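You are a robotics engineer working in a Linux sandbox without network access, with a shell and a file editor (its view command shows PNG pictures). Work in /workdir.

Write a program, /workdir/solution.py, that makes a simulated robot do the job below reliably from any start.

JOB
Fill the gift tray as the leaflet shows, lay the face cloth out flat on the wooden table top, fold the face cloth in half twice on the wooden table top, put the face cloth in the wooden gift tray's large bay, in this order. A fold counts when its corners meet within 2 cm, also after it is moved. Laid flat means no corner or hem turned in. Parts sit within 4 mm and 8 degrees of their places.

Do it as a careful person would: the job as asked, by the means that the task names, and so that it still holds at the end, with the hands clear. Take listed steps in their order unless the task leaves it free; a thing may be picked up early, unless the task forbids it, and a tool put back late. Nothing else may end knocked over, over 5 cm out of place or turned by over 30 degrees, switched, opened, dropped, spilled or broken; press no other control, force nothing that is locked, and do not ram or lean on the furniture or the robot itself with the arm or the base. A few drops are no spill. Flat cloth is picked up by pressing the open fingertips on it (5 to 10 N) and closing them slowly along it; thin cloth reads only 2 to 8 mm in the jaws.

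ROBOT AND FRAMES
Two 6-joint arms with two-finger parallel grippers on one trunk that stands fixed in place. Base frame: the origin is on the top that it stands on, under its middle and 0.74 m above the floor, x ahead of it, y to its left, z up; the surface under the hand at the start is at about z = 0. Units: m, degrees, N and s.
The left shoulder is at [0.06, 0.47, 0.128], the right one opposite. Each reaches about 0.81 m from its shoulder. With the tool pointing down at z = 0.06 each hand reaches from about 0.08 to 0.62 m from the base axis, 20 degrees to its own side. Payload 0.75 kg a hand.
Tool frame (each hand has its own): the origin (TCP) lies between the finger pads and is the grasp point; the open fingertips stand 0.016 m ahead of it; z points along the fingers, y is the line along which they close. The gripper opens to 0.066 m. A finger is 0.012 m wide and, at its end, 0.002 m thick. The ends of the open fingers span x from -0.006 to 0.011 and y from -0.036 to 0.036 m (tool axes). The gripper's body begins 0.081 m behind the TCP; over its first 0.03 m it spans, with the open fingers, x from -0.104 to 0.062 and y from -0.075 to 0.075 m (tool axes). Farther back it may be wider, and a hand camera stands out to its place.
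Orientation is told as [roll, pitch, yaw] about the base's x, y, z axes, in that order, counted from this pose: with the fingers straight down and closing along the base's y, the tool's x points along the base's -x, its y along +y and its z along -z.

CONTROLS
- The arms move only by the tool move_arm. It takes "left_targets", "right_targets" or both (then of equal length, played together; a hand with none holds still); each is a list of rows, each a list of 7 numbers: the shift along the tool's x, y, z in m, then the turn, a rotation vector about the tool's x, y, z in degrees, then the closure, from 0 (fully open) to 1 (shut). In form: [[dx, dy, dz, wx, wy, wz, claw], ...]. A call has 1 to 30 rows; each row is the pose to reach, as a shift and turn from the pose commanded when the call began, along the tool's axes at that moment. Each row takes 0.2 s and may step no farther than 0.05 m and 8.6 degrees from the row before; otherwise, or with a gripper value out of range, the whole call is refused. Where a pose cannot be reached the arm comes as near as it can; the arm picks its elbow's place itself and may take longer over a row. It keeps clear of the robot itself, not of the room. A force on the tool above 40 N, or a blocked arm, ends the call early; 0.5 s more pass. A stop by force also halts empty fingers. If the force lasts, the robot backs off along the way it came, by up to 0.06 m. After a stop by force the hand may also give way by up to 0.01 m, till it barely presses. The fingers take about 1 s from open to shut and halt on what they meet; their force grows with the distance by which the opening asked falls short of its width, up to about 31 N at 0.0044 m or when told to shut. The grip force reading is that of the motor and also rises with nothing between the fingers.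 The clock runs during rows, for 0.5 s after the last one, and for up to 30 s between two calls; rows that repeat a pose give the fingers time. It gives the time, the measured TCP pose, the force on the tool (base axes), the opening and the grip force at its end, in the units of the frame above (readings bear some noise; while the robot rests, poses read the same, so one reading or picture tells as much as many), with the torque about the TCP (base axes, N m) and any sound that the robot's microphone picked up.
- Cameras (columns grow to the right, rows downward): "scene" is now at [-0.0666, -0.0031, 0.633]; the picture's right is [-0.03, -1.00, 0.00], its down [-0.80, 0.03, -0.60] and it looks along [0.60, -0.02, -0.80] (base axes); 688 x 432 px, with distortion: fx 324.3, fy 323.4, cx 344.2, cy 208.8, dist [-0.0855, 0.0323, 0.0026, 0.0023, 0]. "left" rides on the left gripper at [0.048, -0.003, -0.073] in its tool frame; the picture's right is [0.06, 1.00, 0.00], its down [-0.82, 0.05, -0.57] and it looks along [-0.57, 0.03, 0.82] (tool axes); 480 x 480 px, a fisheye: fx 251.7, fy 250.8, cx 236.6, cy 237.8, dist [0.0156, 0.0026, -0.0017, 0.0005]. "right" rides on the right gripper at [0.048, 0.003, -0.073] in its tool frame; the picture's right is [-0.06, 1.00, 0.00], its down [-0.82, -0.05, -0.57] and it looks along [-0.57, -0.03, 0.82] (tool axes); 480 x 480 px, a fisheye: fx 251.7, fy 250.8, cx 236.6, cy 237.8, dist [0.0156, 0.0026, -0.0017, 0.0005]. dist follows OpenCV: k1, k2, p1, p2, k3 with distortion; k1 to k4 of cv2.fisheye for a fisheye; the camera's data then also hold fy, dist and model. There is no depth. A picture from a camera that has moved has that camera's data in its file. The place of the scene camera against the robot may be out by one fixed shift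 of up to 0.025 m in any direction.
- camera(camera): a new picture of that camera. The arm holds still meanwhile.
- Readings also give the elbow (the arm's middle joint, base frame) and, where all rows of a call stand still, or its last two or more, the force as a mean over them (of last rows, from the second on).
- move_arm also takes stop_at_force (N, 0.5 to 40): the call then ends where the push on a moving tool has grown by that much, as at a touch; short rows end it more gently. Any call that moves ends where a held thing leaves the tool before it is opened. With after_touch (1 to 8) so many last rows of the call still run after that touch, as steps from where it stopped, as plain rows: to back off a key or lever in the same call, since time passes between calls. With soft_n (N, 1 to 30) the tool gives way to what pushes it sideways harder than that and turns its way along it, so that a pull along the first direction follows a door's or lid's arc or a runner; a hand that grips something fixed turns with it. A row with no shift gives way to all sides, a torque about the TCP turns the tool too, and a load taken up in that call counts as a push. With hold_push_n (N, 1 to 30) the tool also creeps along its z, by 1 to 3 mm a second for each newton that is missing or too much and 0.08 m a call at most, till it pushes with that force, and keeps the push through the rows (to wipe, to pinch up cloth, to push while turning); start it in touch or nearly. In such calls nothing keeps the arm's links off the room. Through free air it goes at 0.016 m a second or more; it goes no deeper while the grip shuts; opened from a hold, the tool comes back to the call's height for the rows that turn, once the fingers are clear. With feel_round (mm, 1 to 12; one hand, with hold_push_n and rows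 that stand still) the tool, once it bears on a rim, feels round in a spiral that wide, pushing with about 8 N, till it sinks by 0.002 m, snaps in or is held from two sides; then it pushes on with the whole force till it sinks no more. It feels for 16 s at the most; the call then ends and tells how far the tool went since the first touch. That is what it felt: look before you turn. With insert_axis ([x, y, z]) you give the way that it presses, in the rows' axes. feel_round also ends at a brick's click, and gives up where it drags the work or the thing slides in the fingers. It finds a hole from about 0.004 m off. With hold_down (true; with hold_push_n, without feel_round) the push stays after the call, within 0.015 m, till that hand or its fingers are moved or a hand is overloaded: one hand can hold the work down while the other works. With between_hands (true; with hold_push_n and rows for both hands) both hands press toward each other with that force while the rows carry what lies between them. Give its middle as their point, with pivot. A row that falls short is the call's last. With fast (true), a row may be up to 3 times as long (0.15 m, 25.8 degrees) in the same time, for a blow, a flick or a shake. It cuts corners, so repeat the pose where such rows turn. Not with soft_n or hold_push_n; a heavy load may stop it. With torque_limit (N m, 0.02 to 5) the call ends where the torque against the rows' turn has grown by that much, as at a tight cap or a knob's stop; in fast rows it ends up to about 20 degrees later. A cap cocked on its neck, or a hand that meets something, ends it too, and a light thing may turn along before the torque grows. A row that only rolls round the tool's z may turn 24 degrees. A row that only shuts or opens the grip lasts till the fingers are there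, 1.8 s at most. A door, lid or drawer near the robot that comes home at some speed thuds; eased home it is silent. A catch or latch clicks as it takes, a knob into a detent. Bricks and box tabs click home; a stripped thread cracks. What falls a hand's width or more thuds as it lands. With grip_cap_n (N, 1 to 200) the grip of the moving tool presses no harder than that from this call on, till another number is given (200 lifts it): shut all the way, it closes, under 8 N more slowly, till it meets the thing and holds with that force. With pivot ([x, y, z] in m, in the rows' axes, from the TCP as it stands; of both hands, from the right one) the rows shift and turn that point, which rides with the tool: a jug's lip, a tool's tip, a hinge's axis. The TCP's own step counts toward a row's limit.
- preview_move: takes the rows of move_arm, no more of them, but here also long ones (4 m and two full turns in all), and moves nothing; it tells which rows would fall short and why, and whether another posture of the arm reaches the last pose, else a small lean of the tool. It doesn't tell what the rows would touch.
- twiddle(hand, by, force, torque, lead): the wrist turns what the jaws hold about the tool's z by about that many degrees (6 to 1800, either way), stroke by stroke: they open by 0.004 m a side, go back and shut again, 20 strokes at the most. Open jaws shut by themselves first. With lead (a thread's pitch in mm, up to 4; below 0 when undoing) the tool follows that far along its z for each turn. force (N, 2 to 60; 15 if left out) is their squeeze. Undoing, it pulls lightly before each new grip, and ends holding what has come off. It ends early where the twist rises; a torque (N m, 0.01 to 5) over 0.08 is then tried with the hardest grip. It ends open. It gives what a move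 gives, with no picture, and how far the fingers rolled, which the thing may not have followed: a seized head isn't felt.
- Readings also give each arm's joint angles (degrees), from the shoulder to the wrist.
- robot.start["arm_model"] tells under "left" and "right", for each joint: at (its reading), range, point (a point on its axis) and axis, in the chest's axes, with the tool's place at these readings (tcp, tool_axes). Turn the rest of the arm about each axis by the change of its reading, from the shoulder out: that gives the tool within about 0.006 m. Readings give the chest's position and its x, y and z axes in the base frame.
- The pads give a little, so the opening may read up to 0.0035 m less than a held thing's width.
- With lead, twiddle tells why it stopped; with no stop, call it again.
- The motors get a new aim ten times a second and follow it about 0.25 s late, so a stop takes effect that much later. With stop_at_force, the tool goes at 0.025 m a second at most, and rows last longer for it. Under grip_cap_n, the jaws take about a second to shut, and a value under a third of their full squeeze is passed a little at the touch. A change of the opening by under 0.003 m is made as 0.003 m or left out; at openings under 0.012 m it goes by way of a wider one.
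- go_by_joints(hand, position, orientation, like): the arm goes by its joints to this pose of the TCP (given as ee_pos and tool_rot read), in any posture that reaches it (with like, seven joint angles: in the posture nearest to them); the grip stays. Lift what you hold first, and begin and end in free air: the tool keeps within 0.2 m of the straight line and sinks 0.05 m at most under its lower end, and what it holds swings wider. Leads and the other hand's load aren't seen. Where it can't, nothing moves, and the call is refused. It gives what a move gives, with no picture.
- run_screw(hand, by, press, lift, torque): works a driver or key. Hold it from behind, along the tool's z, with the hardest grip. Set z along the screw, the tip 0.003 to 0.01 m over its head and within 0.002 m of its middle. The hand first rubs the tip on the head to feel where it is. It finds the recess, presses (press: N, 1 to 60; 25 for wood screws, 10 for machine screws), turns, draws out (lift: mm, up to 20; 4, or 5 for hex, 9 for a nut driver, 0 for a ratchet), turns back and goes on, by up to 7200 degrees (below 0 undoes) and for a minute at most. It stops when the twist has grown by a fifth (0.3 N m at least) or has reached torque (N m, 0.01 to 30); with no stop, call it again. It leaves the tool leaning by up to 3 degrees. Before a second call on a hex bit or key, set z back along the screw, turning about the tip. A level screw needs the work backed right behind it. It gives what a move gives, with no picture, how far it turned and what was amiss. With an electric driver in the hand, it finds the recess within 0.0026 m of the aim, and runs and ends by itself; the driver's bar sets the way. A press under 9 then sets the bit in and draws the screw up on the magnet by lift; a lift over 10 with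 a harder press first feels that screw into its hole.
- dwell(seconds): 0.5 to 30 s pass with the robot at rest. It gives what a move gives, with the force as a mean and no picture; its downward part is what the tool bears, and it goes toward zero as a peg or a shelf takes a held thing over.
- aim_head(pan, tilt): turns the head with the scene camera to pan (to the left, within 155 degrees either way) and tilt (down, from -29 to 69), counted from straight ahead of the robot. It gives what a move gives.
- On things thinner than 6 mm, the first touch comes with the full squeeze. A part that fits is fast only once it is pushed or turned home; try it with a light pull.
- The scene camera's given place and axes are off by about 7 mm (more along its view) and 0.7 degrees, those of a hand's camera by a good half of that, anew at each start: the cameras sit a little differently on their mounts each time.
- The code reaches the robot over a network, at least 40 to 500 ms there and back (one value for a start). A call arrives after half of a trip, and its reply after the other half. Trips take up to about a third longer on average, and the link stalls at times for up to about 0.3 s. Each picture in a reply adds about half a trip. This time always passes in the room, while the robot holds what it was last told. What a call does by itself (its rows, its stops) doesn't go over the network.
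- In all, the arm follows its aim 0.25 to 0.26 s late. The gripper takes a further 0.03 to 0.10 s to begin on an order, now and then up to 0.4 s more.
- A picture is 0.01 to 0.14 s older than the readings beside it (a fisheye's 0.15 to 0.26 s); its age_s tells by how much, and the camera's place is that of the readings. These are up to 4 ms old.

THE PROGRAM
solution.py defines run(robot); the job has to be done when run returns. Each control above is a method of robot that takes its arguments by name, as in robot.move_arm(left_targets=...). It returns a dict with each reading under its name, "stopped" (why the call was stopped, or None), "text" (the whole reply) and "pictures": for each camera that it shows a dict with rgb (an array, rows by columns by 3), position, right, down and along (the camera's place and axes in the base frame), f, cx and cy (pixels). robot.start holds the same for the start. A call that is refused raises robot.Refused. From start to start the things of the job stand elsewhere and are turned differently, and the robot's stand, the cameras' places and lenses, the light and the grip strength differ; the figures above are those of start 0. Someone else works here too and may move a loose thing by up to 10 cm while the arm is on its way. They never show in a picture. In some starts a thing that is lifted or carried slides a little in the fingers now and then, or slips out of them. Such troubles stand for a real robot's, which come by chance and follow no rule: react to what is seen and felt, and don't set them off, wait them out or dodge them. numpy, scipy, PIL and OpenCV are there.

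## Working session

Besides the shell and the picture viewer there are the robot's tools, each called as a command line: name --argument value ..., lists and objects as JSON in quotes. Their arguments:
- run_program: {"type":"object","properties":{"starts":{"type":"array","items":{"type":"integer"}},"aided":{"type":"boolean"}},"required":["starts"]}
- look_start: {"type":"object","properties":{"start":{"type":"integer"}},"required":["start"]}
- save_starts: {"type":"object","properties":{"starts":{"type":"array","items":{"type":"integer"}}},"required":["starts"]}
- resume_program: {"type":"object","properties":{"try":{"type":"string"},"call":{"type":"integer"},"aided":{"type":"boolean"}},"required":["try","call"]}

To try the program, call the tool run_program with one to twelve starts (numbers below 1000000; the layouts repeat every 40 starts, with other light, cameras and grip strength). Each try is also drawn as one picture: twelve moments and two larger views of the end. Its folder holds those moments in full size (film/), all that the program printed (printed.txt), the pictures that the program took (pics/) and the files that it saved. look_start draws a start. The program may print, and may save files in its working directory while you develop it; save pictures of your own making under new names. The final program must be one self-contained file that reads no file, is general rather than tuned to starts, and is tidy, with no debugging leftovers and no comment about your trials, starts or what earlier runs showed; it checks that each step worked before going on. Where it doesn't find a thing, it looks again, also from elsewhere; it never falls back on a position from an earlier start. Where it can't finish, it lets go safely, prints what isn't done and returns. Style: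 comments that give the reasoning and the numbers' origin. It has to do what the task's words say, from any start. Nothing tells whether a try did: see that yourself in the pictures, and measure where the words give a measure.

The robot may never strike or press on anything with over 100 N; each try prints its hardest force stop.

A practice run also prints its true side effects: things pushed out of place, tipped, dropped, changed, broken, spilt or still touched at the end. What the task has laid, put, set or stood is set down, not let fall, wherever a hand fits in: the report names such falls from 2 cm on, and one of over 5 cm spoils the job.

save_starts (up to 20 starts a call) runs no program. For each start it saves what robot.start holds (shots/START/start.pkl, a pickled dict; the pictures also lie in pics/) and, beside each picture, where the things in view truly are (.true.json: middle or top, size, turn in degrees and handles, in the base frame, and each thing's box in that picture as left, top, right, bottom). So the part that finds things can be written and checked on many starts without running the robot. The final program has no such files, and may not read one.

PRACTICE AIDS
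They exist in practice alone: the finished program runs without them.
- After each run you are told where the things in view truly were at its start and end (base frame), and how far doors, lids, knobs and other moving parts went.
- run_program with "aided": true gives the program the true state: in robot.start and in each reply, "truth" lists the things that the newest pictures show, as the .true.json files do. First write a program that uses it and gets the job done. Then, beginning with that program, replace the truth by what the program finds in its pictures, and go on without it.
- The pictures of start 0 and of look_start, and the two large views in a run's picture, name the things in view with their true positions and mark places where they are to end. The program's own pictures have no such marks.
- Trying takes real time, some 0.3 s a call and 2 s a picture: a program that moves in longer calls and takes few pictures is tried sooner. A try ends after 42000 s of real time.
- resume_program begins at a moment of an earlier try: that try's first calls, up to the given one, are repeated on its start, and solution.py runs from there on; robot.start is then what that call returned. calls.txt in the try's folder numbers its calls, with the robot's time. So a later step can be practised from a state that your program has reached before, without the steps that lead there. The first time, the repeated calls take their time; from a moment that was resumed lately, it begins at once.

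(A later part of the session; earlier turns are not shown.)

View /workdir/tmp/m.png

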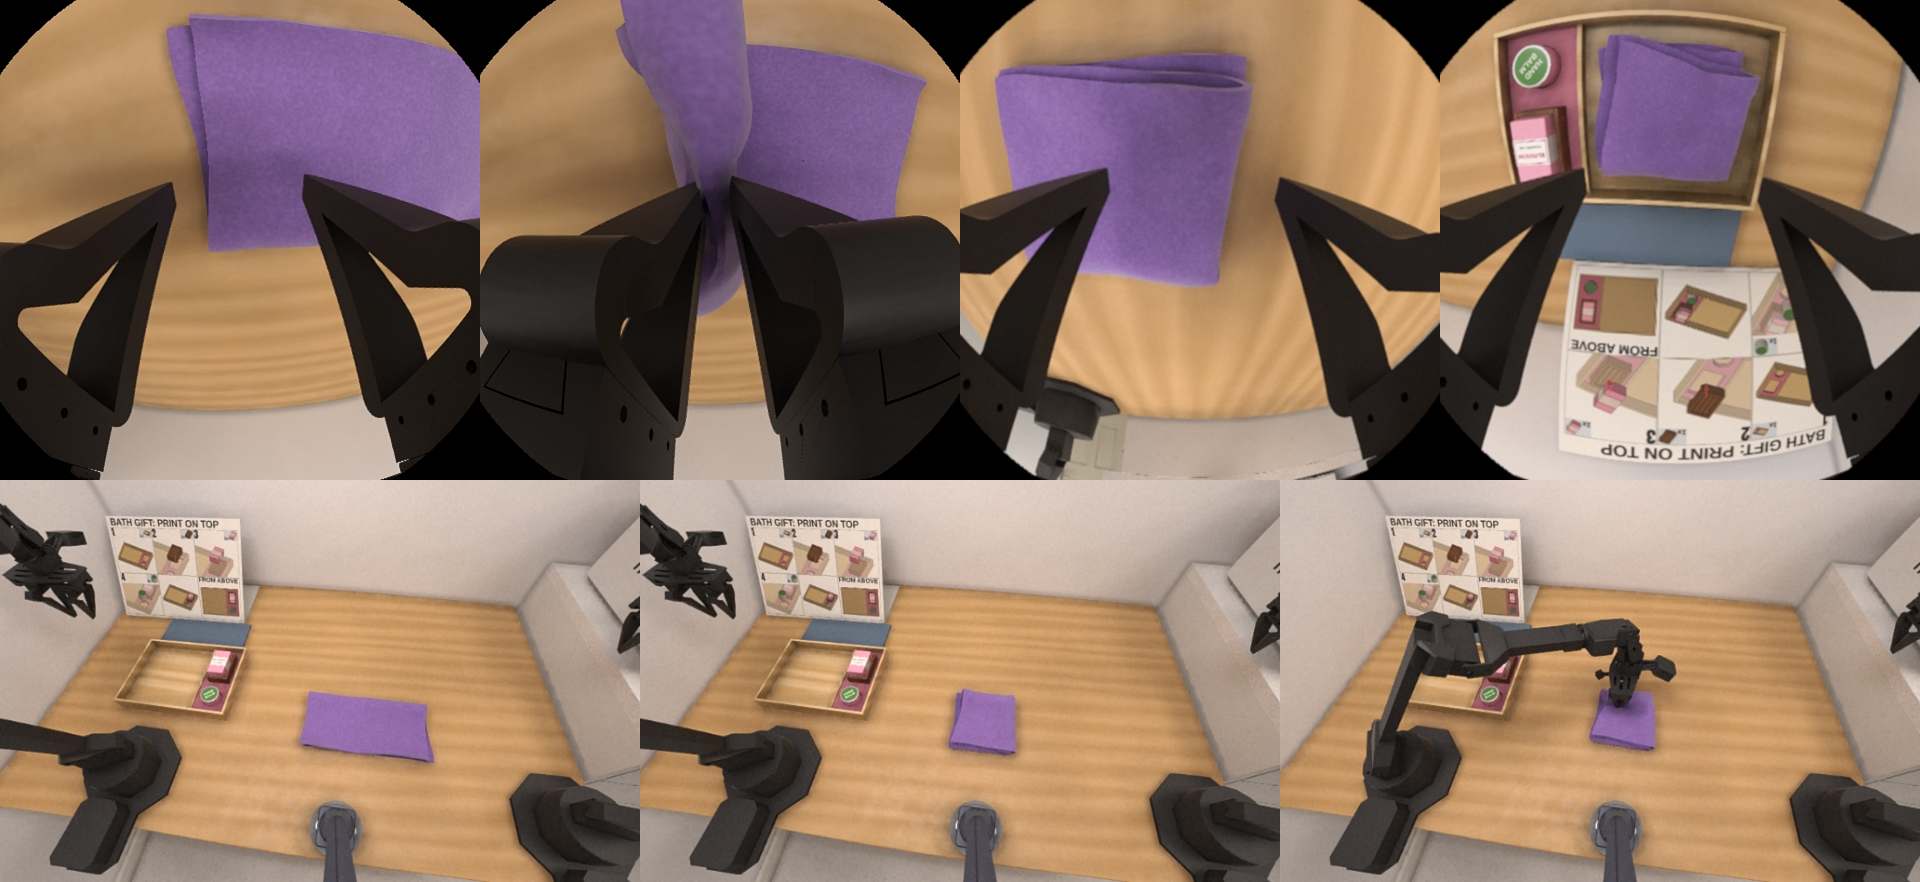

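```bash
cd /workdir; sed -n 195,224p runs/117_start176/calls.txt | cut -c1-120; cat build.py; ls src; cat src/dev*.py | head -150
```

```text
195 243.8 s move_arm
196 244.8 s dwell
197 244.9 s camera
198 245.9 s move_arm
199 246.9 s move_arm
200 248.1 s move_arm
201 249.6 s move_arm
202 253.0 s move_arm
203 253.8 s go_by_joints
204 255.8 s move_arm
205 256.8 s dwell
206 256.9 s camera
207 258.7 s move_arm
208 259.5 s move_arm
209 261.2 s move_arm
210 263.4 s move_arm
211 267.4 s move_arm
212 268.2 s go_by_joints
213 268.2 s camera
214 272.2 s move_arm
215 273.3 s dwell
216 273.4 s camera
217 274.8 s move_arm
218 276.5 s move_arm
219 278.0 s move_arm
220 281.8 s move_arm
221 282.6 s go_by_joints
222 282.6 s camera
223 289.4 s move_arm
224 291.8 s move_arm
"""python3 build.py dev [main.py] | final : joins src/[a-z]_*.py into solution.py"""
import sys,glob,re
mode=sys.argv[1]; out=[]
files=sorted(glob.glob('/workdir/src/[a-z]_*.py'))
for f in files:
    lines=[l for l in open(f).read().split('\n') if not re.match(r'from [a-z]_\w+ import \*',l)]
    if mode=='final': lines=[l for l in lines if not l.rstrip().endswith('#dbg')]
    out.append('\n'.join(lines).strip('\n'))
if mode=='dev':
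    out.append(open('/workdir/src/dbgtools.py').read())
    open('/workdir/src/prog.py','w').write('\n\n\n'.join(out)+'\n')
    main=open(sys.argv[2]).read() if len(sys.argv)>2 else 'import prog\ndef run(robot):\n    prog.run(Spy(robot))\n'
    open('/workdir/solution.py','w').write("import sys; sys.path.insert(0,'/workdir/src'); sys.dont_write_bytecode=True\nfrom prog import *\n"+main)
else: open('/workdir/solution.py','w').write('\n\n\n'.join(out)+'\n')
__pycache__
a_geom.py
b_fit.py
c_things.py
d_arm.py
dbgtools.py
dev0.py
e_cal.py
exp.py
f_parts.py
g_outline.py
h_cloth.py
i_run.py
prog.py
"""Exploration helpers (not part of the final program)."""
import numpy as np, time, pickle, cv2
from scipy.spatial.transform import Rotation as Ro
R0=np.diag([-1.,1,-1])
def rot(rpy): return Ro.from_euler('xyz',rpy,degrees=True).as_matrix()@R0
def rpy(R): return Ro.from_matrix(R@R0).as_euler('xyz',degrees=True)
def A(*a): return np.array(a,float)
np.set_printoptions(precision=4,suppress=True,linewidth=200)
class Bot:
    def __init__(s,robot):
        s.r=robot; s.last=robot.start; st=robot.start
        s.cmd={h:(np.array(st[h+'_ee_pos']),rot(st[h+'_tool_rot'])) for h in('left','right')}
        s.claw={h:(0. if st[h+'_grip_width']>0.06 else 1. if st[h+'_grip_width']<0.012 else 1-st[h+'_grip_width']/.066) for h in('left','right')}
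        s.f=open('log.txt','w'); s.t0=time.time(); s.n=0; s.shots=[]
    def log(s,*a): print(*a,file=s.f,flush=True)
    def pos(s,h): return np.array(s.last[h+'_ee_pos'])
    def R(s,h): return rot(s.last[h+'_tool_rot'])
    def sync(s,h): s.cmd[h]=(s.pos(h),s.R(h))
    def show(s,h,tag=''):
        r=s.last
        s.log(f"{tag:10s} t={r['time']:.1f} w={time.time()-s.t0:.0f} {h[0]} cmd",s.cmd[h][0],'p',s.pos(h),r[h+'_tool_rot'],'F',r[h+'_force'],'w',r[h+'_grip_width'],r[h+'_finger_force'],(r['stopped'] or '')[:200])
    def rows(s,path,tag='',**kw):
        n=len(next(iter(path.values())))
        for h,PP in path.items():
            for p,R,c in PP:
                q,d=ik(h,p,R)
                if q is None or d>0.602 or q[4]>124 or abs(q[5])>172: s.log('!!! reach',h,p,rpy(R),q,d); raise RuntimeError('reach')
        for i in range(0,n,30):
            args={}
            for h,P in path.items():
                p0,Ra=s.cmd[h]
                args[h+'_targets']=[[*map(float,Ra.T@(p-p0)),*map(float,Ro.from_matrix(Ra.T@R).as_rotvec(degrees=True)),float(c)] for p,R,c in P[i:i+30]]
            s.last=s.r.move_arm(**args,**kw); s.n+=1
            for h,P in path.items():
                p,R,c=P[i:i+30][-1]; s.cmd[h]=(p,R); s.claw[h]=c
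            if s.last['stopped']: break
        for h in path: s.show(h,tag)
        extra=[l for l in s.last['text'].split('\n') if not l.startswith(('time','left_','right_','chest','head','left joints','right joints'))]
        if extra and not s.last['stopped']: s.log('    ',extra)
        if s.last['stopped'] or 'hold_push_n' in kw:
            for h in path:
                p,R=s.cmd[h]; ax=R[:,2] if 'hold_push_n' in kw else A(0,0,-1)
                s.cmd[h]=(p+ax*(ax@(s.pos(h)-p)+(0.008 if 'hold_push_n' in kw else 0)),R)
        return s.last
    def go(s,tag='',step=0.03,turn=7,n=1,kw={},**T):
        """T: hand=[(p,R,claw),...] waypoints"""
        T={h:(v if isinstance(v,list) else [v]) for h,v in T.items()}
        cur={h:(*s.cmd[h],s.claw[h]) for h in T}; path={h:[] for h in T}
        for k in range(len(next(iter(T.values())))):
            tg={}
            for h in T:
                w=tuple(T[h][k])+(None,)*(3-len(T[h][k]))
                tg[h]=tuple(cur[h][i] if w[i] is None else (np.array(w[i],float) if i<2 else w[i]) for i in range(3))
            m=n
            for h in T:
                m=max(m,int(np.ceil(np.linalg.norm(tg[h][0]-cur[h][0])/step)),int(np.ceil(np.degrees(Ro.from_matrix(cur[h][1].T@tg[h][1]).magnitude())/turn)))
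            for h in T:
                w=Ro.from_matrix(cur[h][1].T@tg[h][1]).as_rotvec()
                for j in range(1,m+1):
                    u=j/m; path[h].append((cur[h][0]+(tg[h][0]-cur[h][0])*u,cur[h][1]@Ro.from_rotvec(w*u).as_matrix(),cur[h][2]+(tg[h][2]-cur[h][2])*u))
            cur=tg
        return s.rows(path,tag,**kw)
    def cam(s,c,tag=''):
        r=s.r.camera(camera=c); p=r['pictures'][c]; s.n+=1
        s.shots.append(dict(cam=c,tag=tag,pic=p,truth=r.get('truth'),read={k:v for k,v in s.last.items() if k not in('pictures','truth','text')}))
        pickle.dump(s.shots,open('shots.pkl','wb'))
        if r.get('truth'): s.truth={t['name']:t for t in r['truth']}
        return p
    def cloth(s,tag=''):
        s.cam('scene',tag); t=s.truth.get('face cloth')
        if t is None: s.log('cloth unseen'); return None
        s.log('  CLOTH',tag,t['own_corners'],t['top_z'],t['lies_open']); return np.array(t['own_corners'])

    def reach(s,it=1,**T):
        """closed loop on the readings"""
        for k in range(it):
            s.go('fix',**{h:(s.cmd[h][0]+(np.array(p)-s.pos(h)),) for h,p in T.items()})
def unit(v): v=np.array(v,float); return v/np.linalg.norm(v)
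def P(xy,z): return A(xy[0],xy[1],z)
def ang(v): return np.degrees(np.arctan2(v[1],v[0]))
def down(yaw,lean=0,toward=0):
    """fingers lean by `lean` degrees toward the heading `toward`"""
    t=np.radians(toward); return Ro.from_rotvec(np.radians(lean)*A(np.sin(t),-np.cos(t),0)).as_matrix()@rot([0,0,yaw])
SH={'left':A(.06,.47,.128),'right':A(.06,-.47,.128)}
L1,L2,L3,BEND=np.hypot(.06,.3),.3,.2,np.arctan2(.06,.3)
def Ry(a): return Ro.from_rotvec([0,a,0]).as_matrix()
def Rz(a): return Ro.from_rotvec([0,0,a]).as_matrix()
def Rx(a): return Ro.from_rotvec([a,0,0]).as_matrix()
TOOL=np.array([[0,0,1.],[0,1,0],[-1,0,0]])
def fk(h,q):
    q=np.radians(q); R=Rz(q[0])@Ry(q[1]); p=SH[h]+R@A(.06,0,.3)
    R=R@Ry(q[2]-np.pi/2); p=p+R@A(L2,0,0); R=R@Rx(q[3])@Ry(q[4])@Rx(q[5])
    return p+R@A(L3,0,0),R@TOOL
def ik(h,p,R):
    w=p-L3*R[:,2]-SH[h]; r=np.hypot(w[0],w[1]); d=np.linalg.norm(w)
    if d>L1+L2-1e-4: return None,d
    q0=np.arctan2(w[1],w[0]); el=np.arctan2(w[2],r)
    a=np.arccos((L1**2+d*d-L2**2)/(2*L1*d)); bb=np.arccos((L2**2+d*d-L1**2)/(2*L2*d))
    q1=np.pi/2-(el+a)-BEND; q2=np.pi/2-q1+(bb-el)
    M=(Rz(q0)@Ry(q1+q2-np.pi/2)).T@R@TOOL.T
    q4=np.arccos(np.clip(M[0,0],-1,1)); q3=np.arctan2(M[1,0],-M[2,0]); q5=np.arctan2(M[0,1],M[0,2])
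    return np.degrees([q0,q1,q2,q3,q4,q5]),d
def readq(h,r):
    j=r[h+'_joint angles']; s=-1 if h=='left' else 1
    return A(s*j[0],j[1],j[3],s*j[4],j[5],s*j[6])

def pinch(b,T,op=0.3,f=7,hi=0.1,pic=False,n=5,gap=0.004):
    b.go('over',**{h:[(P(g,hi),R,op),(P(g,0.04),R,op)] for h,(g,R) in T.items()})
    b.reach(**{h:P(g,0.038) for h,(g,R) in T.items()})
    for h in T:
        b.go('touch',step=0.004,**{h:(b.cmd[h][0]-A(0,0,0.045),)},kw=dict(stop_at_force=5))
        if pic: b.cam(h,'touch')
    b.go('pinch',n=n,**{h:(None,None,1-gap/0.066) for h in T},kw=dict(hold_push_n=f))
    if pic:
        for h in T: b.cam(h,'pinched')
def park(b):
    b.go('park',step=0.045,left=(A(0.25,0.38,0.2),down(0),0),right=(A(0.25,-0.42,0.2),down(0),0))
def resync(b):
    for h,p in(('left',A(0.25,0.38,0.2)),('right',A(0.25,-0.42,0.2))):
        b.last=b.r.go_by_joints(hand=h,position=list(p),orientation=[0,0,0]); b.cmd[h]=(p,down(0)); b.show(h,'joints')

def pinch(b,T,op=0.4,f=7,hi=0.08,pic=False,n=4,gap=0.004,cap=12):
    b.go('over',**{h:[(P(g,hi),R,op),(P(g,0.04),R,op)] for h,(g,R) in T.items()})
    b.reach(**{h:P(g,0.038) for h,(g,R) in T.items()})
    for h in T:
        b.go('touch',step=0.004,**{h:(b.cmd[h][0]-A(0,0,0.045),)},kw=dict(stop_at_force=5))
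        if pic: b.cam(h,'touch')
    b.go('pinch',n=n,**{h:(None,None,1-gap/0.066) for h in T},kw=dict(hold_push_n=f,grip_cap_n=cap))
    if pic:
        for h in T: b.cam(h,'pinched')
def parked(robot):
    b=Bot(robot); b.cmd['left']=(A(0.25,0.38,0.2),down(0)); b.cmd['right']=(A(0.25,-0.42,0.2),down(0)); return b
def rel(b,C): b.log('   REL',((C-C[3])*1000).round().astype(int).tolist(),C[3]); return C
def outline(b,z=0.005):
    """cloth outline points in the table plane from the last scene shot, shifted so that truth c3 fits"""
    p=b.shots[-1]['pic']; im=p['rgb'].astype(int); m=((im[...,2]-im[...,1]>12)&(im[...,2]>im[...,0])).astype(np.uint8)
    cs=max(cv2.findContours(m,cv2.RETR_EXTERNAL,cv2.CHAIN_APPROX_NONE)[0],key=cv2.contourArea)[:,0].astype(float)
    K=np.array([[p['f'],0,p['cx']],[0,p['fy'],p['cy']],[0,0,1]]); u=cv2.undistortPoints(cs[:,None],K,np.array(p['dist']))[:,0]
    d=u[:,:1]*p['right']+u[:,1:]*p['down']+p['along']; return (p['position']+d*((z-p['position'][2])/d[:,2:]))[:,:2]
def carry(robot,g,o,yaw,L=0.13,op=0.0,f=7,cap=14,zend=0.035,opn=0.15,ctr=A(.243,-.004),lean=0,over=0.0):
    b=parked(robot); h='left'; g=A(*g); o=unit(o)
    C=rel(b,b.cloth('fold2'))
    bay=A(0.31,0.502); R=down(yaw)
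    pinch(b,{h:(g,R)},op=op,pic=True,gap=0.0,f=f,n=5,cap=cap); rel(b,b.cloth('pinched'))
    top=L+0.075
    b.go('lift',step=0.02,left=[(P(g-o*0.03,0.1),),(P(g-o*0.07+A(0,.03),top),)]); rel(b,b.cloth('lifted'))
    robot.aim_head(pan=30,tilt=55)
    e=bay+(g-ctr)
    b.go('carry',step=0.03,left=(P(e-o*(0.85*L+over),top),))
    b.go('lay',step=0.015,left=[(P(e-o*(0.85*L+over),L+0.035),),(P(e-o*0.22*L,0.08),),(P(e,zend),)]); rel(b,b.cloth('laid')); b.cam(h,'laid')
```

```bash
cd /workdir; cat tmp/st.py; cat src/exp.py | head -150; ls runs | sed 's/_.*//' | uniq | tail -20 | tr '\n' ' '; df -h . | tail -1
```

```text
import sys,re,glob,numpy as np,ast
def rel(l):
    m=re.search(r'REL (\w+) (\[\[.*?\]\]) \[(.*?)\]',l); c3=np.array([float(x) for x in m[3].split()]); return np.vstack([np.array(ast.literal_eval(m[2]))+c3,c3])
rows=[];names=[]
for run in sys.argv[1:]:
  for d in sorted(glob.glob('/workdir/runs/%s*/log.txt'%run)):
    L=open(d).read().split('\n'); g=lambda t:[l for l in L if 'REL '+t in l]
    if not(g('step1') and g('step2') and g('stowed')): continue
    A,B,C=rel(g('step1')[-1]),rel(g('step2')[-1]),rel(g('stowed')[-1])
    y=(A[3]-A[0])[:2]; y/=np.linalg.norm(y); M=np.array([[y[1],-y[0]],y]); N=np.array([[0,1],[-1,0]])
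    sp=lambda P:max(np.linalg.norm((a-b)[:2]) for a in P for b in P)
    rows.append(np.r_[M@(A[1]-A[0])[:2],M@(A[2]-A[3])[:2],np.ravel([M@(B[k]-B[3])[:2] for k in range(3)]),sp(B),np.ravel([N@(C[k]-C[3])[:2] for k in range(3)]),sp(C)]); names.append(d.split('/')[-2].replace('_start','/'))
print('F1 c1-c0   c2-c3 | F2  c0      c1      c2   sp | bay c0      c1      c2   sp')
R=np.array(rows)
for r,n in zip(R,names): print(''.join('%4.0f'%x for x in r),n)
print(''.join('%4.0f'%x for x in R.mean(0)),'mean'); print(''.join('%4.1f'%x for x in R.std(0)),'sd')
import prog
from prog import *
def stow(robot,cp,trace=False,**g):
    body,f,corners=restore(robot,cp+'/cp_step2.pkl'); prog.__dict__.update(g)
    for a in body.arms: a.unsure=False
    carry=f.carry
    def traced(paths,step=0.025,touching=False):
        for P in ([[T] for T in paths[f.left]] if trace and step<0.02 else [paths[f.left]]):
            carry({f.left:P},step,touching); body.look(); C=true_corners(); T=f.left.pose; t=tips_of(T)-frame_off(f.filler); M=turn(UP*heading(T[:2,1]))
            log('TR tips',mm(t),'c0..3',((C-t)@M*1000).round().astype(int).tolist())
    f.carry=traced
    body.look(); C0=true_corners(); f.stow(corners); body.look(); rel('end'); C=true_corners(); sg=np.sign(f.left.pose[0,1])
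    log('TR shift',(((C-C[3])*sg-(C0-C0[3]))[:3,:2]*1000).round().astype(int).tolist(),'middle',mm(np.array(truth('face cloth')['centre'])[:2]+frame_off(f.filler)[:2]-f.bay()[0]))
def sweep(robot,cp,**g):
    body,f,corners=restore(robot,cp+'/cp_step2.pkl'); prog.__dict__.update(g); f.sweeps=0
    for a in body.arms: a.unsure=False; a.update(robot.start); body.rejoin(a,REST[a.side])
    for _ in range(3):
        o=f.overview(4); rel('end'); c=o.rectangle(.15,.15,.025)
        if not o.is_rolled(c): break
        f.sweep(c)
def land(robot,way=None,sub=2,R_end=None):
    """from hanging at LANDING[0] in any run"""
    body,f,_=restore(robot,'091_start69/cp_step2.pkl'); arm=body.left
    for a in body.arms:
        a.zero_errors=np.zeros(6); a.shift=np.zeros(3); a.sag=np.zeros(6); a.update(robot.start); a.command=a.read; a.aim=a.pose; a.unsure=False
    arm.claw=1.0; ims=[]
    def see():
        v=body.look(); t=truth('wooden gift tray'); T=flat_pose(t['centre'],0,t['yaw'])@flat_pose((-0.144,-0.099),0,90); C=apply(np.linalg.inv(T),true_corners())
        log('TR tips',(apply(np.linalg.inv(T),tips_of(arm.pose))*1000).round().astype(int).tolist(),'c0..3',(C*1000).round().astype(int).tolist(),truth('face cloth').get('foot_top_z'),truth('face cloth').get('lies_open'))
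        u=v.project(apply(T,vec(.09,-.17,.06)),v.told); ims.append(np.clip(v.sample(u+np.stack(np.meshgrid(*[np.linspace(-95,95,340)]*2),-1))*1.2,0,255).astype(np.uint8)[:,:,::-1])
    see(); onward=toward(truth('wooden gift tray')['yaw']+90); t0=tips_of(arm.aim); R=arm.aim[:3,:3]; b0,l0,z0=0.155,0.09,0.20
    W=np.array(way or LANDING); P=lambda w:tips_at(t0[:2]-(w[0]-b0)*onward+(w[1]-l0)*left_of(onward),t0[2]+w[2]-z0,(turn(w[3:]) if len(w)>3 else np.eye(3))@R)
    for a,b in zip(W,W[1:]):
        n=sub if np.linalg.norm((b-a)[:2])>0.03 else 1
        for k in range(1,n+1): f.carry({arm:[P(a+(b-a)*k/n)]},0.016,True); see()
    body.go(arm,pose(at(0.008*onward,0.002))@arm.aim,opening=FULL_OPENING,rows=6,touching=True); body.go(arm,pose(UP*0.06)@arm.aim,step=0.012); see()
    while len(ims)%4: ims.append(np.zeros_like(ims[0]))
    cv2.imwrite('/workdir/tmp/m.png',np.vstack([np.hstack(ims[i:i+4]) for i in range(0,len(ims),4)])); cv2.imwrite('land.png',cv2.imread('/workdir/tmp/m.png'))
def Y(*w): return [(0.155,0.09,0.20,0,0,0)]+[(b,l,z,0,0,y) for b,l,z,y in w]
TAIL=((0.031,-0.01,0.05,0),(0.008,0,0.026,0),(0,0,0.018,0))
W2=Y((0.155,0.14,0.20,-25),(0.155,0.14,0.122,-25),(0.15,0.04,0.118,-25),(0.125,0.0,0.11,-18),(0.08,-0.025,0.09,0),*TAIL)
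W3=Y((0.155,0.145,0.20,-22),(0.155,0.145,0.122,-22),(0.15,0.055,0.116,-22),(0.12,0.015,0.103,-10),(0.075,-0.018,0.08,0),(0.031,-0.01,0.047,0),*TAIL[1:])
W4=Y((0.16,0.125,0.20,0),(0.16,0.125,0.125,0),(0.155,0.06,0.118,0),(0.125,0.005,0.11,0),(0.08,-0.028,0.09,0),*TAIL)
def RS(*w): return Y(*[(0.049+l,0.023-b,z,90) for b,l,z in w])
W5=RS((0.30,0,0.20),(0.30,0,0.125),(0.22,0,0.105),(0.15,0,0.095),(0.09,0,0.075),(0.04,0,0.045),(0.008,0,0.026),(0,0,0.018))

def tow(robot,cp,**g):
    body,f,corners=restore(robot,cp+'/cp_step2.pkl'); prog.__dict__.update(g); arm=body.left; ims=[]
    for a in body.arms: a.unsure=False
    def see():
        v=body.look(); t=truth('wooden gift tray'); T=flat_pose(t['centre'],0,t['yaw'])@flat_pose((-0.144,-0.099),0,90); C=true_corners(); M=turn(UP*heading(arm.pose[:2,1])) if ims else np.eye(3)
        log('TR tips',(apply(np.linalg.inv(T),tips_of(arm.pose)-frame_off(f.filler))*1000).round().astype(int).tolist(),'c3',(apply(np.linalg.inv(T),C[3])*1000).round().astype(int).tolist(),'c0..2',((C-C[3])[:3]@M*1000).round().astype(int).tolist(),truth('face cloth').get('lies_open'),'w %.4f'%arm.width)
        u=v.project(vec(*truth('face cloth')['centre'])); ims.append(np.clip(v.sample(u+np.stack(np.meshgrid(*[np.linspace(-75,75,340)]*2),-1))*1.2,0,255).astype(np.uint8)[:,:,::-1])
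    carry=f.carry
    def traced(paths,step=0.025,touching=False):
        for T in paths[arm]: carry({arm:[T]},step,touching); see()
    f.carry=traced; see(); f.stow(corners); see(); rel('end'); final_parts(); log('TR middle',mm(np.array(truth('face cloth')['centre'])[:2]+frame_off(f.filler)[:2]-f.bay()[0]))
    while len(ims)%4: ims.append(np.zeros_like(ims[0]))
    cv2.imwrite('land.png',np.vstack([np.hstack(ims[i:i+4]) for i in range(0,len(ims),4)]))
098 099 100 101 102 103 104 105 106 107 108 109 110 111 112 113 114 115 116 117 /dev/vda        252G   22G   60G  27% /
```

```bash
cd /workdir; cat src/dbgtools.py; python3 tmp/st.py 110 111 112 114; for r in 110 111 112 114; do for d in runs/${r}_*; do echo -n "$d "; grep -A12 'REL step2' $d/log.txt | grep -E 'landed left|pinched left|  bay' | tr '\n' ' ' | cut -c1-230; echo; done; done
```

```text
"""Development only: logging and overlays."""
import time, pickle
_f=None; _t0=time.time(); KEPT=[]; STATE={'calls':0,'time':0,'truth':{}}
def log(*a):
    global _f
    if _f is None: _f=open('log.txt','w')
    print('%3d %5.1f'%(STATE['calls'],STATE['time']),*a,file=_f,flush=True)
def mm(v): return '['+' '.join('%.1f'%(1000*x) for x in v)+']'
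def mmdeg(d): return mm(d[:3])+'('+' '.join('%.1f'%x for x in d[3:])+')'
def keep(view,scene,tag,fitted=(0,),marks=()):
    im=np.clip(view.rgb,0,255).astype(np.uint8)[:,:,::-1].copy(); k=2
    im=cv2.resize(im,None,fx=k,fy=k,interpolation=cv2.INTER_CUBIC)
    pt=lambda a:tuple(int(round(((q+.5)*k-.5)*16)) for q in a)
    for w in (fitted if scene else ()):
        P,n,f,wt=find_edges(view,[scene[w]]+scene[:w]+scene[w+1:],2); u=view.project(apply(scene[w][1],P))
        for a,b in zip(u,f):
            g=np.linalg.norm(a-b); cv2.circle(im,pt(a),20,(0,0,255) if np.isnan(g) else (0,255,0) if g<1 else (0,255,255),-1,cv2.LINE_AA,4)
    for i,P in enumerate(marks):
        for a in view.project(np.atleast_2d(P)): cv2.circle(im,pt(a),36,[(0,255,0),(0,0,255),(255,255,0),(0,255,255)][i%4],-1,cv2.LINE_AA,4)
    if view.fisheye: im=cv2.rotate(im,cv2.ROTATE_180)
    KEPT.append(tag); cv2.imwrite('k%03d_%s.jpg'%(STATE['calls'],tag.replace(' ','')),im,[1,88])
class Spy:
    def __init__(s,robot):
        s._r=robot; s.start=robot.start; s.Refused=robot.Refused; s._see(robot.start)
        s._f=None if isinstance(robot,Replay) else open('rec.pkl','wb'); s._rec('start',{},robot.start)
    def _rec(s,n,k,r):
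        if s._f: pickle.dump((n,k,dict(r)),s._f); s._f.flush()
    def _see(s,r):
        STATE['time']=r.get('time',STATE['time']); STATE['reply']=r
        for t in r.get('truth') or []: STATE['truth'][t['name']]=t
    def __getattr__(s,n):
        f=getattr(s._r,n)
        def g(**k):
            r=f(**k); STATE['calls']+=1; s._see(r); s._rec(n,k,r); return r
        return g
def checkpoint(name,*objs):
    body=objs[0]; r=body.robot; sb=body.setbacks; body.robot=None; body.setbacks=(Trouble,); pickle.dump((STATE['calls'],objs),open('cp_%s.pkl'%name,'wb')); body.robot=r; body.setbacks=sb; log('CHECKPOINT',name)
def restore(robot,path):
    n,objs=pickle.load(open('/workdir/runs/'+path,'rb')); objs[0].robot=Spy(robot); STATE['calls']=n; return objs
def truth(name):
    return STATE['truth'].get(name)
def records(run):
    import glob
    f=open(sorted(glob.glob('/workdir/runs/%s/rec.pkl'%(run if run.endswith('/') else run+'*')))[-1],'rb'); out=[]
    while True:
        try: out.append(pickle.load(f))
        except EOFError: return out
class Replay:
    Refused=KeyError
    def __init__(s,run,skip=0): s.r=records(run); s.i=skip; s.start=s.r[skip][2]
    def __getattr__(s,n):
        def g(**k):
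            s.i+=1; m,_,r=s.r[s.i]; assert m==n,(s.i,m,n); return r
        return g
def keep_outline(view,o,tag,z=0.003,marks=()):
    """the picture rectified to the table, seen from above (x up, y left)"""
    m=o.middle; n=260; k=0.001
    g=np.stack(np.meshgrid(np.arange(-n,n),np.arange(-n,n)),-1); P=np.dstack([m[0]-g[...,1]*k,m[1]-g[...,0]*k,np.full(g.shape[:2],z)])
    im=np.clip(view.sample(view.project(P)),0,255).astype(np.uint8)[:,:,::-1].copy()
    pt=lambda p:(int(round(n-(p[1]-m[1])/k)),int(round(n-(p[0]-m[0])/k)))
    for p,c in zip(o.points[::2],o.clear[::2]): cv2.circle(im,pt(p),0,(0,255,0) if c else (0,0,255),-1)
    for c in o.corners: cv2.line(im,pt(c.xy),pt(c.inside(.02)),(0,255,255),1); cv2.putText(im,'%.0f/%.1f'%(c.angle,c.rough*1000),pt(c.inside(.03)),0,.4,(255,255,255),1)
    for i,p in enumerate(marks): cv2.circle(im,pt(p),2,[(0,255,0),(0,0,255),(255,255,0),(0,255,255)][i%4],-1)
    cv2.imwrite('k%03d_%s.jpg'%(STATE['calls'],tag.replace(' ','')),im,[1,90])
def true_corners():
    t=truth('face cloth'); return None if t is None else np.array(t['own_corners'])
def note_cloth(tag,view,o):
    C=true_corners(); keep_outline(view,o,tag,marks=[] if C is None else C)
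    if C is not None:
        near=[(int(np.linalg.norm(C[:,:2]-c.xy,axis=1).argmin()),c) for c in o.corners]
        log('  see',tag,'area %.4f'%o.area,' '.join('c%d%s'%(i,mm(c.xy-C[i,:2])) for i,c in near),'| true',(C*1000).round().astype(int).tolist(),truth('face cloth').get('lies_open'))
def note_head(body,tag):
    v=body.look()
    try: note_cloth(tag,v,Outline(v))
    except Trouble: pass
def rel(tag):
    C=true_corners()
    if C is None: return
    D=max(np.linalg.norm(a[:2]-b[:2]) for a in C for b in C); t=truth('face cloth')
    log('REL',tag,((C-C[3])*1000).round().astype(int)[:3].tolist(),mm(C[3]),'max %.0f'%(D*1000),'top',t['top_z'],t.get('lies_open'))
def variant():
    import os
    return int(os.getcwd().split('start')[-1].split('/')[0]) if 'start' in os.getcwd() else 0
def final_parts():
    t=truth('wooden gift tray')
    if t is None: return
    T=flat_pose(t['centre'],0,t['yaw']); o=''
    for n,s in (('slatted soap dish',OBLONG_POCKET),('blossom bath soap',OBLONG_POCKET),('hand balm tin',ROUND_POCKET)):
        p=truth(n); d=apply(np.linalg.inv(T),np.array(p['centre']))-at(s,0); o+=' %s %s y%.0f t%.0f'%(n.split()[-1],mm(d).replace('.0',''),wrap(p['yaw']-t['yaw'],180),p['tilt'])
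    log('PARTS',o)
NAMES={'soap dish':'slatted soap dish','soap':'blossom bath soap','tin':'hand balm tin'}
def frame_off(f):
    t=truth('wooden gift tray'); return at(f.tray[:2,3]-t['centre'][:2],0)
def note_located(f,part,views,T,agreement):
    t=truth(NAMES[part.name]); c=apply(T,UP*part.height/2); ims=[]
    log('LOCATED',part.name,'%.2f'%agreement,len(views),mm(c),'tilt %.0f'%tilt_of(T),'' if t is None else '/%d err %s'%(t['tilt'],mm(c-t['centre']-frame_off(f))))
    for v in views:
        cc=v.project(c); h=0.07*v.focal[0]/np.linalg.norm(c-v.T[:3,3]); sg=-1 if v.fisheye else 1
        im=np.clip(v.sample(cc+sg*np.stack(np.meshgrid(*[np.linspace(-h,h,200)]*2),-1)),0,255).astype(np.uint8)[:,:,::-1].copy()
        P=apply(T,part.skin.points+part.skin.middle); vis=np.sum((part.skin.normals@T[:3,:3].T)*(P-v.T[:3,3]),1)<0
        for p,top in zip(v.project(P[vis]),part.skin.normals[vis,2]>0.9):
            q=((p-cc)*sg/h+1)*99.5; cv2.circle(im,(int(round(q[0])),int(round(q[1]))),0,[(255,0,0),(0,255,255)][int(top)],-1)
        ims.append(im)
    cv2.imwrite('k%03d_loc.jpg'%STATE['calls'],np.hstack(ims),[1,92])
def note_part(f,part,tag):
    if truth('wooden gift tray') is None: return
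    f.body.look(); t=truth(NAMES[part.name])
    log('   part',tag,'middle in tool',mm(apply(np.linalg.inv(f.arm.pose),t['centre']+frame_off(f))-FINGERTIP),'tilt',t['tilt'],t.get('foot_top_z'))
F1 c1-c0   c2-c3 | F2  c0      c1      c2   sp | bay c0      c1      c2   sp
   0   8   0   8   2  16   0  26  -4   7  26   1   8   0  22   1   7  22 110/42
  -2  13   0   7  -1   9  -1  19  -3   8  19  -7  -1  -4  13   3   9  14 110/48
  -3  13   0   9   4   2  -2  12  -2  10  12   8   1   2  12   2  12  13 110/54
   1  13   1   7  -2   0   0   7  -4   7   8   0  -1   6  11   3  12  13 110/57
  -3  12   0   8  -1  -3  -2   8  -3   8  11  -2  -3   1   8   2  10  14 110/58
   5  11  -1   7  -7  -2  -5   9  -5   7  11   2   0   7  10   5  10  12 110/61
   1  11   2   8  -0   2   2  15  -2   8  15  -2  -3   7  10   3   9  16 110/63
   4  11  -3   3  -5  -6  -5   2  -7   3   9  -2  -3   5   8   3   9  13 110/64
  -2  12  -2   8  -2   0  -6  12  -4   9  13  -3  -2  -1  12   3  11  14 110/66
  -1   9  -2   6  -5  -4  -4   8  -4   7  12  -8  -6  -3   7  -1   6  14 110/67
  -0  12  -1   8   0  -3  -2   6  -4   8  12   1  -1   2   8   4  12  13 110/70
  -2  11   2   8   3  -1   1   9   0   9  10   8   5   9  15  10  14  17 111/115
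  -4  10  -1  10   5  -2   2  10  -4  11  16  14  -1   7  10   3  14  19 111/155
  -1  11  -4   8  -2   0  -2  12  -7   8  12  -1   1   3  12   0  13  13 111/42
   3  11  -2  10   1  -0   1   7  -4  10  11   4   0   8   8   2  11  11 111/48
   1  11   1   9   1  -0   1  10  -2   9  10   0  -2   6  11   4  13  16 111/75
   3  16   3   6   4  -1   6   5  -1   7   9   4  -3   8   3   3   8  11 114/161
   1  10  -0   6   6  -6  -0  14  -4   7  21  -4  -5   3  12   2  10  18 114/162
  -1  11  -4   7  -2   4 -10  15  -6   7  18   0   3  -8  13  -1  12  15 114/163
  -5  13  -7   6  -6  -6 -10   6  -9   6  13  -9  -5 -10  10  -4  13  19 114/166
  -6  12  -3   7   1  -1  -2  12  -5   8  13   5   1   5  10   1  13  13 114/167
  -5  10  -4   7  -0  -3  -4   9  -7   8  13   1  -1   1  11   2  14  15 114/169
   1  12  -2  10  -2   3  -3  16  -5  10  16  -2  -2   0  10   2  12  15 114/171
  -8  11  -3  12   8   2  -1  11  -4  11  15  10   0   0  12  -1  14  18 114/35
  -1  11  -1   8   0   0  -2  11  -4   8  14   1  -1   2  11   2  11  15 mean
 3.1 1.6 2.3 1.8 3.7 4.7 3.6 4.9 2.0 1.7 4.0 5.4 3.1 4.9 3.4 2.6 2.2 2.6 sd
runs/110_start115 
runs/110_start42 236 334.2 landed left [-0.2 -2.0 10.0] [0.4, -1.1, 12.5] 

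runs/110_start48 248 388.1 landed left [0.1 -1.6 8.8] [0.1, 1.2, 10.4] 249 392.3 pinched left w 0.0189 [269.2 45.2 7.9] 10.3 

runs/110_start54 255 310.0 landed left [0.5 -2.0 8.3] [1.1, 0.3, 14.8] 

runs/110_start57 
runs/110_start58 
runs/110_start61 
runs/110_start63 246 412.5 landed left [0.5 -0.9 9.7] [-1.7, 4.7, 8.2] 247 416.9 pinched left w 0.0185 [273.7 25.8 9.6] 8.9 

runs/110_start64 
runs/110_start66 
runs/110_start67 
runs/110_start70 235 361.0 landed left [1.9 -2.3 9.7] [2.4, -3.4, 15.8] 

runs/111_start115 293 375.7 landed left [0.4 -3.1 9.7] [-0.9, 2.4, 10.1] 294 383.7 pinched left w 0.0211 [270.5 22.3 7.6] 11.2 

runs/111_start155 
runs/111_start35 
runs/111_start42 256 363.7 landed left [1.5 -2.8 10.6] [0.4, -0.9, 10.0] 257 368.0 pinched left w 0.0194 [277.0 39.2 10.0] 10.6 

runs/111_start48 256 400.5 landed left [-0.1 0.6 8.8] [0.0, 1.4, 12.8] 

runs/111_start75 235 386.3 landed left [0.8 -0.4 9.3] [-2.5, 3.2, 9.8] 236 390.2 pinched left w 0.0173 [272.6 20.0 8.3] 11.4 

runs/112_start115 
runs/112_start82 
runs/112_start83 
runs/112_start84 
runs/112_start85 
runs/112_start86 
runs/112_start87 
runs/112_start88 
runs/112_start90 
runs/112_start93 
runs/112_start94 
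runs/112_start96 
runs/114_start161 
runs/114_start162 261 342.5 landed left [1.0 -1.8 9.9] [3.8, -3.5, 15.3] 

runs/114_start163 
runs/114_start166 
runs/114_start167 342 541.4 landed left [0.8 0.5 9.0] [-0.4, -0.3, 8.7] 343 545.5 pinched left w 0.0180 [270.7 20.5 8.9] 9.8 

runs/114_start169 
runs/114_start171 290 357.2 landed left [1.2 -1.7 8.5] [1.8, -1.6, 14.7] 

runs/114_start35 255 333.4 landed left [1.0 -1.8 8.6] [1.6, -1.3, 14.2] 
```

```bash
cd /workdir
cat > solution.py <<'E'
import numpy as np
def run(robot):
    s=robot.start
    r=robot.camera(camera='scene')
    d=robot.dwell(seconds=0.5)
    print({k:d[k] for k in ('left_ee_pos','left_tool_rot','left_grip_width','left_finger_force')})
    for t in r['truth']:
        if t['name']=='face cloth':
            C=np.array(t['own_corners']); print(((C-C[3])*1000).round().tolist(),C[3]); print(t)
    robot.camera(camera='left')
E
for r in 110 111 112 114; do for d in runs/${r}_*; do if grep -q '  bay ' $d/log.txt; then echo -n "$d "; grep -B8 '  bay ' $d/log.txt | grep -E 'landed left|pinched left|  bay|regrip' | cut -d' ' -f3- | tr '\n' ' ' | cut -c1-230; echo; fi; done; done
```

```text
runs/110_start42 landed left [-0.2 -2.0 10.0] [0.4, -1.1, 12.5] pinched left w 0.0200 [263.8 30.5 10.2] 8.2   bay [314.5 390.3] tips [303.6 423.5 22.3] w 0.0128 

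runs/110_start48 landed left [0.1 -1.6 8.8] [0.1, 1.2, 10.4] pinched left w 0.0189 [269.2 45.2 7.9] 10.3   bay [319.9 432.0] tips [308.1 464.4 22.2] w 0.0122 

runs/110_start54 landed left [0.5 -2.0 8.3] [1.1, 0.3, 14.8] pinched left w 0.0205 [270.0 19.5 7.4] 9.8   bay [310.8 486.8] tips [298.0 520.3 22.0] w 0.0122 

runs/110_start57 landed left [1.3 -2.5 7.8] [1.8, -1.2, 14.5] pinched left w 0.0182 [273.1 19.4 7.2] 11.1   bay [308.8 502.0] tips [296.0 536.8 24.2] w 0.0120 

runs/110_start58 landed left [1.4 -1.6 8.2] [1.1, -2.3, 13.7] pinched left w 0.0198 [274.1 18.0 7.4] 9.9   bay [312.5 491.8] tips [298.1 524.8 22.5] w 0.0120 

runs/110_start61 landed left [1.2 -3.4 8.4] [3.7, -4.3, 13.5] pinched left w 0.0198 [275.9 17.4 7.6] 10.3   bay [317.2 419.1] tips [306.0 453.3 22.7] w 0.0125 

runs/110_start63 landed left [0.5 -0.9 9.7] [-1.7, 4.7, 8.2] pinched left w 0.0185 [273.7 25.8 9.6] 8.9   bay [318.3 486.6] tips [305.2 517.8 19.4] w 0.0123 

runs/110_start64 landed left [1.3 -1.5 8.3] [2.0, -1.2, 14.4] NOTE regrip slip [25.9] pinched left w 0.0137 [271.2 17.9 9.1] 14.4   bay [308.3 489.4] tips [294.7 523.8 22.8] w 0.0115 

runs/110_start66 landed left [1.3 -3.5 8.7] [2.9, -1.7, 15.8] pinched left w 0.0178 [275.0 19.2 8.5] 12.4   bay [308.6 388.6] tips [295.7 421.3 24.1] w 0.0120 

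runs/110_start67 landed left [-0.0 -1.3 10.2] [-0.3, -0.5, 13.5] pinched left w 0.0165 [274.1 18.3 10.5] 9.2   bay [313.4 487.0] tips [299.5 521.8 23.8] w 0.0125 

runs/110_start70 landed left [1.9 -2.3 9.7] [2.4, -3.4, 15.8] NOTE regrip slip [26.0] pinched left w 0.0164 [277.4 11.4 9.8] 14.7   bay [309.8 486.9] tips [298.7 521.9 24.0] w 0.0117 

runs/111_start115 landed left [0.4 -3.1 9.7] [-0.9, 2.4, 10.1] pinched left w 0.0211 [270.5 22.3 7.6] 11.2   bay [310.9 327.7] tips [299.9 357.1 24.3] w 0.0125 

runs/111_start155 landed left [1.0 0.4 8.7] [1.9, -0.9, 15.5] pinched left w 0.0211 [271.5 20.8 7.9] 9.9   bay [310.4 326.6] tips [293.1 358.5 23.5] w 0.0129 

runs/111_start42 landed left [1.5 -2.8 10.6] [0.4, -0.9, 10.0] pinched left w 0.0194 [277.0 39.2 10.0] 10.6   bay [314.6 389.0] tips [303.8 420.6 21.8] w 0.0122 

runs/111_start48 landed left [-0.1 0.6 8.8] [0.0, 1.4, 12.8] NOTE regrip slip [25.3] pinched left w 0.0150 [271.4 21.1 8.6] 14.7   bay [322.1 432.9] tips [306.9 466.9 22.9] w 0.0115 

runs/111_start75 landed left [0.8 -0.4 9.3] [-2.5, 3.2, 9.8] pinched left w 0.0173 [272.6 20.0 8.3] 11.4   bay [312.2 327.1] tips [296.7 357.5 20.3] w 0.0121 

runs/114_start161 landed left [1.2 -2.8 10.1] [0.9, -0.8, 14.2] pinched left w 0.0194 [282.0 17.3 9.4] 11.8   bay [315.5 488.0] tips [303.9 522.6 24.0] w 0.0122 

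runs/114_start162 landed left [1.0 -1.8 9.9] [3.8, -3.5, 15.3] pinched left w 0.0221 [269.0 25.2 8.9] 9.6   bay [315.2 389.1] tips [302.0 421.9 22.9] w 0.0122 

runs/114_start163 landed left [1.8 -2.6 8.7] [2.6, -2.0, 13.6] pinched left w 0.0179 [268.1 15.6 8.6] 10.9   bay [319.8 486.0] tips [307.3 520.2 22.7] w 0.0129 

runs/114_start166 landed left [0.6 -2.4 8.5] [1.8, -0.6, 15.7] pinched left w 0.0198 [269.8 17.2 7.4] 10.7   bay [323.6 483.1] tips [311.8 517.7 22.8] w 0.0132 

runs/114_start167 landed left [0.8 0.5 9.0] [-0.4, -0.3, 8.7] pinched left w 0.0180 [270.7 20.5 8.9] 9.8   bay [318.0 501.8] tips [305.7 532.3 20.2] w 0.0125 

runs/114_start169 landed left [0.2 -2.6 8.1] [0.9, 0.3, 14.2] pinched left w 0.0220 [273.7 19.0 6.4] 10.4   bay [316.5 488.2] tips [305.7 522.4 23.3] w 0.0122 

runs/114_start171 landed left [1.2 -1.7 8.5] [1.8, -1.6, 14.7] pinched left w 0.0190 [267.0 24.5 7.5] 10.7   bay [303.1 469.4] tips [289.0 503.3 22.0] w 0.0125 

runs/114_start35 landed left [1.0 -1.8 8.6] [1.6, -1.3, 14.2] pinched left w 0.0210 [271.0 22.9 8.2] 9.3   bay [311.9 326.3] tips [296.3 357.3 22.6] w 0.0123 
```

resume_program --try "117_start176" --call 213 --aided true

```text
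start 176: the program ran to its end; ended at 270 s after 3 calls; force stops 0; side effects: none; picture: runs/118_start176/film.png
truly, at the start (base frame, m): wooden gift tray middle [0.316, 0.44, 0.018], turned -90.0 degrees; slatted soap dish middle [0.486, 0.535, 0.024], turned -90.0 degrees; blossom bath soap middle [0.486, 0.445, 0.021], turned -90.0 degrees; hand balm tin middle [0.48, 0.326, 0.025], turned -63.0 degrees; face cloth middle [0.385, -0.354, 0.007], its own corners [[0.389, -0.405, 0.008], [0.574, -0.442, 0.024], [0.296, -0.355, 0.008], [0.222, -0.236, 0.003]], 62% lying open; wooden table top top [0.346, 0.12, 0.0], turned -90.0 degrees; wooden gift tray's large bay top [0.316, 0.487, 0.006], turned -90.0 degrees; gift board middle [0.486, 0.45, 0.004], turned -90.0 degrees; bath gift leaflet middle [0.636, 0.55, 0.133], turned -90.0 degrees
truly, at the end (base frame, m): wooden gift tray middle [0.315, 0.441, 0.018], turned -90.0 degrees; slatted soap dish middle [0.349, 0.341, 0.022], turned -90.0 degrees; blossom bath soap middle [0.348, 0.341, 0.045], turned -90.0 degrees; hand balm tin middle [0.257, 0.341, 0.023], turned -50.0 degrees; face cloth middle [0.237, 0.001, 0.013], its own corners [[0.173, 0.074, 0.024], [0.169, 0.079, 0.015], [0.164, 0.076, 0.01], [0.167, 0.065, 0.003]], 26% lying open; wooden table top top [0.346, 0.12, 0.0], turned -90.0 degrees; wooden gift tray's large bay top [0.315, 0.488, 0.006], turned -90.0 degrees; microwave door middle [0.346, -0.804, 0.311], turned to 0.0 degrees (shut 0.0, open 100.0); gift board middle [0.486, 0.45, 0.004], turned -90.0 degrees; bath gift leaflet middle [0.636, 0.55, 0.133], turned -90.0 degrees; top left sink unit drawer middle [0.375, -0.891, 0.047], slid to 0.0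 (shut 0.0, open 0.475)
truly, parts that move: microwave door turns from 0 (shut) to 100 (open) degrees: 0 at the start, 0 to 0 on the way, 0 at the end; top left sink unit drawer slides from 0 (shut) to 475 (open) mm: 0 at the start, 0 to 0 on the way, 0 at the end
{'left_ee_pos': [0.3194, 0.6001, 0.2417], 'left_tool_rot': [-0.7, -2.7, 1.7], 'left_grip_width': 0.0459, 'left_finger_force': 0.1}
[[6.0, 9.0, 21.0], [2.0, 14.0, 12.0], [-3.0, 11.0, 7.0], [0.0, 0.0, 0.0]] [0.167 0.065 0.003]
{'name': 'face cloth', 'centre': [0.237, 0.001, 0.013], 'corners': [[0.311, 0.078, 0.009], [0.164, 0.076, 0.01], [0.168, -0.074, 0.02], [0.311, -0.065, 0.028]], 'top_z': 0.042, 'own_corners': [[0.173, 0.074, 0.024], [0.169, 0.079, 0.015], [0.164, 0.076, 0.01], [0.167, 0.065, 0.003]], 'lies_open': 0.26}
```

resume_program --try "117_start176" --call 222 --aided true

```text
start 176: the program ran to its end; ended at 284 s after 3 calls; force stops 0; side effects: face cloth is still touched; picture: runs/119_start176/film.png
truly, at the start (base frame, m): wooden gift tray middle [0.316, 0.44, 0.018], turned -90.0 degrees; slatted soap dish middle [0.486, 0.535, 0.024], turned -90.0 degrees; blossom bath soap middle [0.486, 0.445, 0.021], turned -90.0 degrees; hand balm tin middle [0.48, 0.326, 0.025], turned -63.0 degrees; face cloth middle [0.385, -0.354, 0.007], its own corners [[0.389, -0.405, 0.008], [0.574, -0.442, 0.024], [0.296, -0.355, 0.008], [0.222, -0.236, 0.003]], 62% lying open; wooden table top top [0.346, 0.12, 0.0], turned -90.0 degrees; wooden gift tray's large bay top [0.316, 0.487, 0.006], turned -90.0 degrees; gift board middle [0.486, 0.45, 0.004], turned -90.0 degrees; bath gift leaflet middle [0.636, 0.55, 0.133], turned -90.0 degrees
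truly, at the end (base frame, m): wooden gift tray middle [0.315, 0.441, 0.018], turned -90.0 degrees; slatted soap dish middle [0.349, 0.341, 0.022], turned -90.0 degrees; blossom bath soap middle [0.348, 0.341, 0.045], turned -90.0 degrees; hand balm tin middle [0.257, 0.341, 0.023], turned -50.0 degrees; face cloth middle [0.246, 0.001, 0.016], its own corners [[0.19, 0.074, 0.024], [0.188, 0.079, 0.015], [0.182, 0.078, 0.011], [0.184, 0.067, 0.003]], 23% lying open; wooden table top top [0.346, 0.12, 0.0], turned -90.0 degrees; wooden gift tray's large bay top [0.315, 0.488, 0.006], turned -90.0 degrees; microwave door middle [0.346, -0.804, 0.311], turned to 0.0 degrees (shut 0.0, open 100.0); top left sink unit drawer middle [0.375, -0.891, 0.047], slid to 0.0 (shut 0.0, open 0.475)
truly, parts that move: microwave door turns from 0 (shut) to 100 (open) degrees: 0 at the start, 0 to 0 on the way, 0 at the end; top left sink unit drawer slides from 0 (shut) to 475 (open) mm: 0 at the start, 0 to 0 on the way, 0 at the end
{'left_ee_pos': [0.2795, 0.0095, 0.0337], 'left_tool_rot': [-15.0, -2.1, -86.8], 'left_grip_width': 0.0137, 'left_finger_force': 11.2}
[[6.0, 7.0, 21.0], [4.0, 12.0, 12.0], [-2.0, 11.0, 8.0], [0.0, 0.0, 0.0]] [0.184 0.067 0.003]
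{'name': 'face cloth', 'centre': [0.246, 0.001, 0.016], 'corners': [[0.182, 0.078, 0.011], [0.178, -0.071, 0.02], [0.32, -0.058, 0.025], [0.312, 0.059, 0.031]], 'top_z': 0.062, 'own_corners': [[0.19, 0.074, 0.024], [0.188, 0.079, 0.015], [0.182, 0.078, 0.011], [0.184, 0.067, 0.003]], 'lies_open': 0.23}
```

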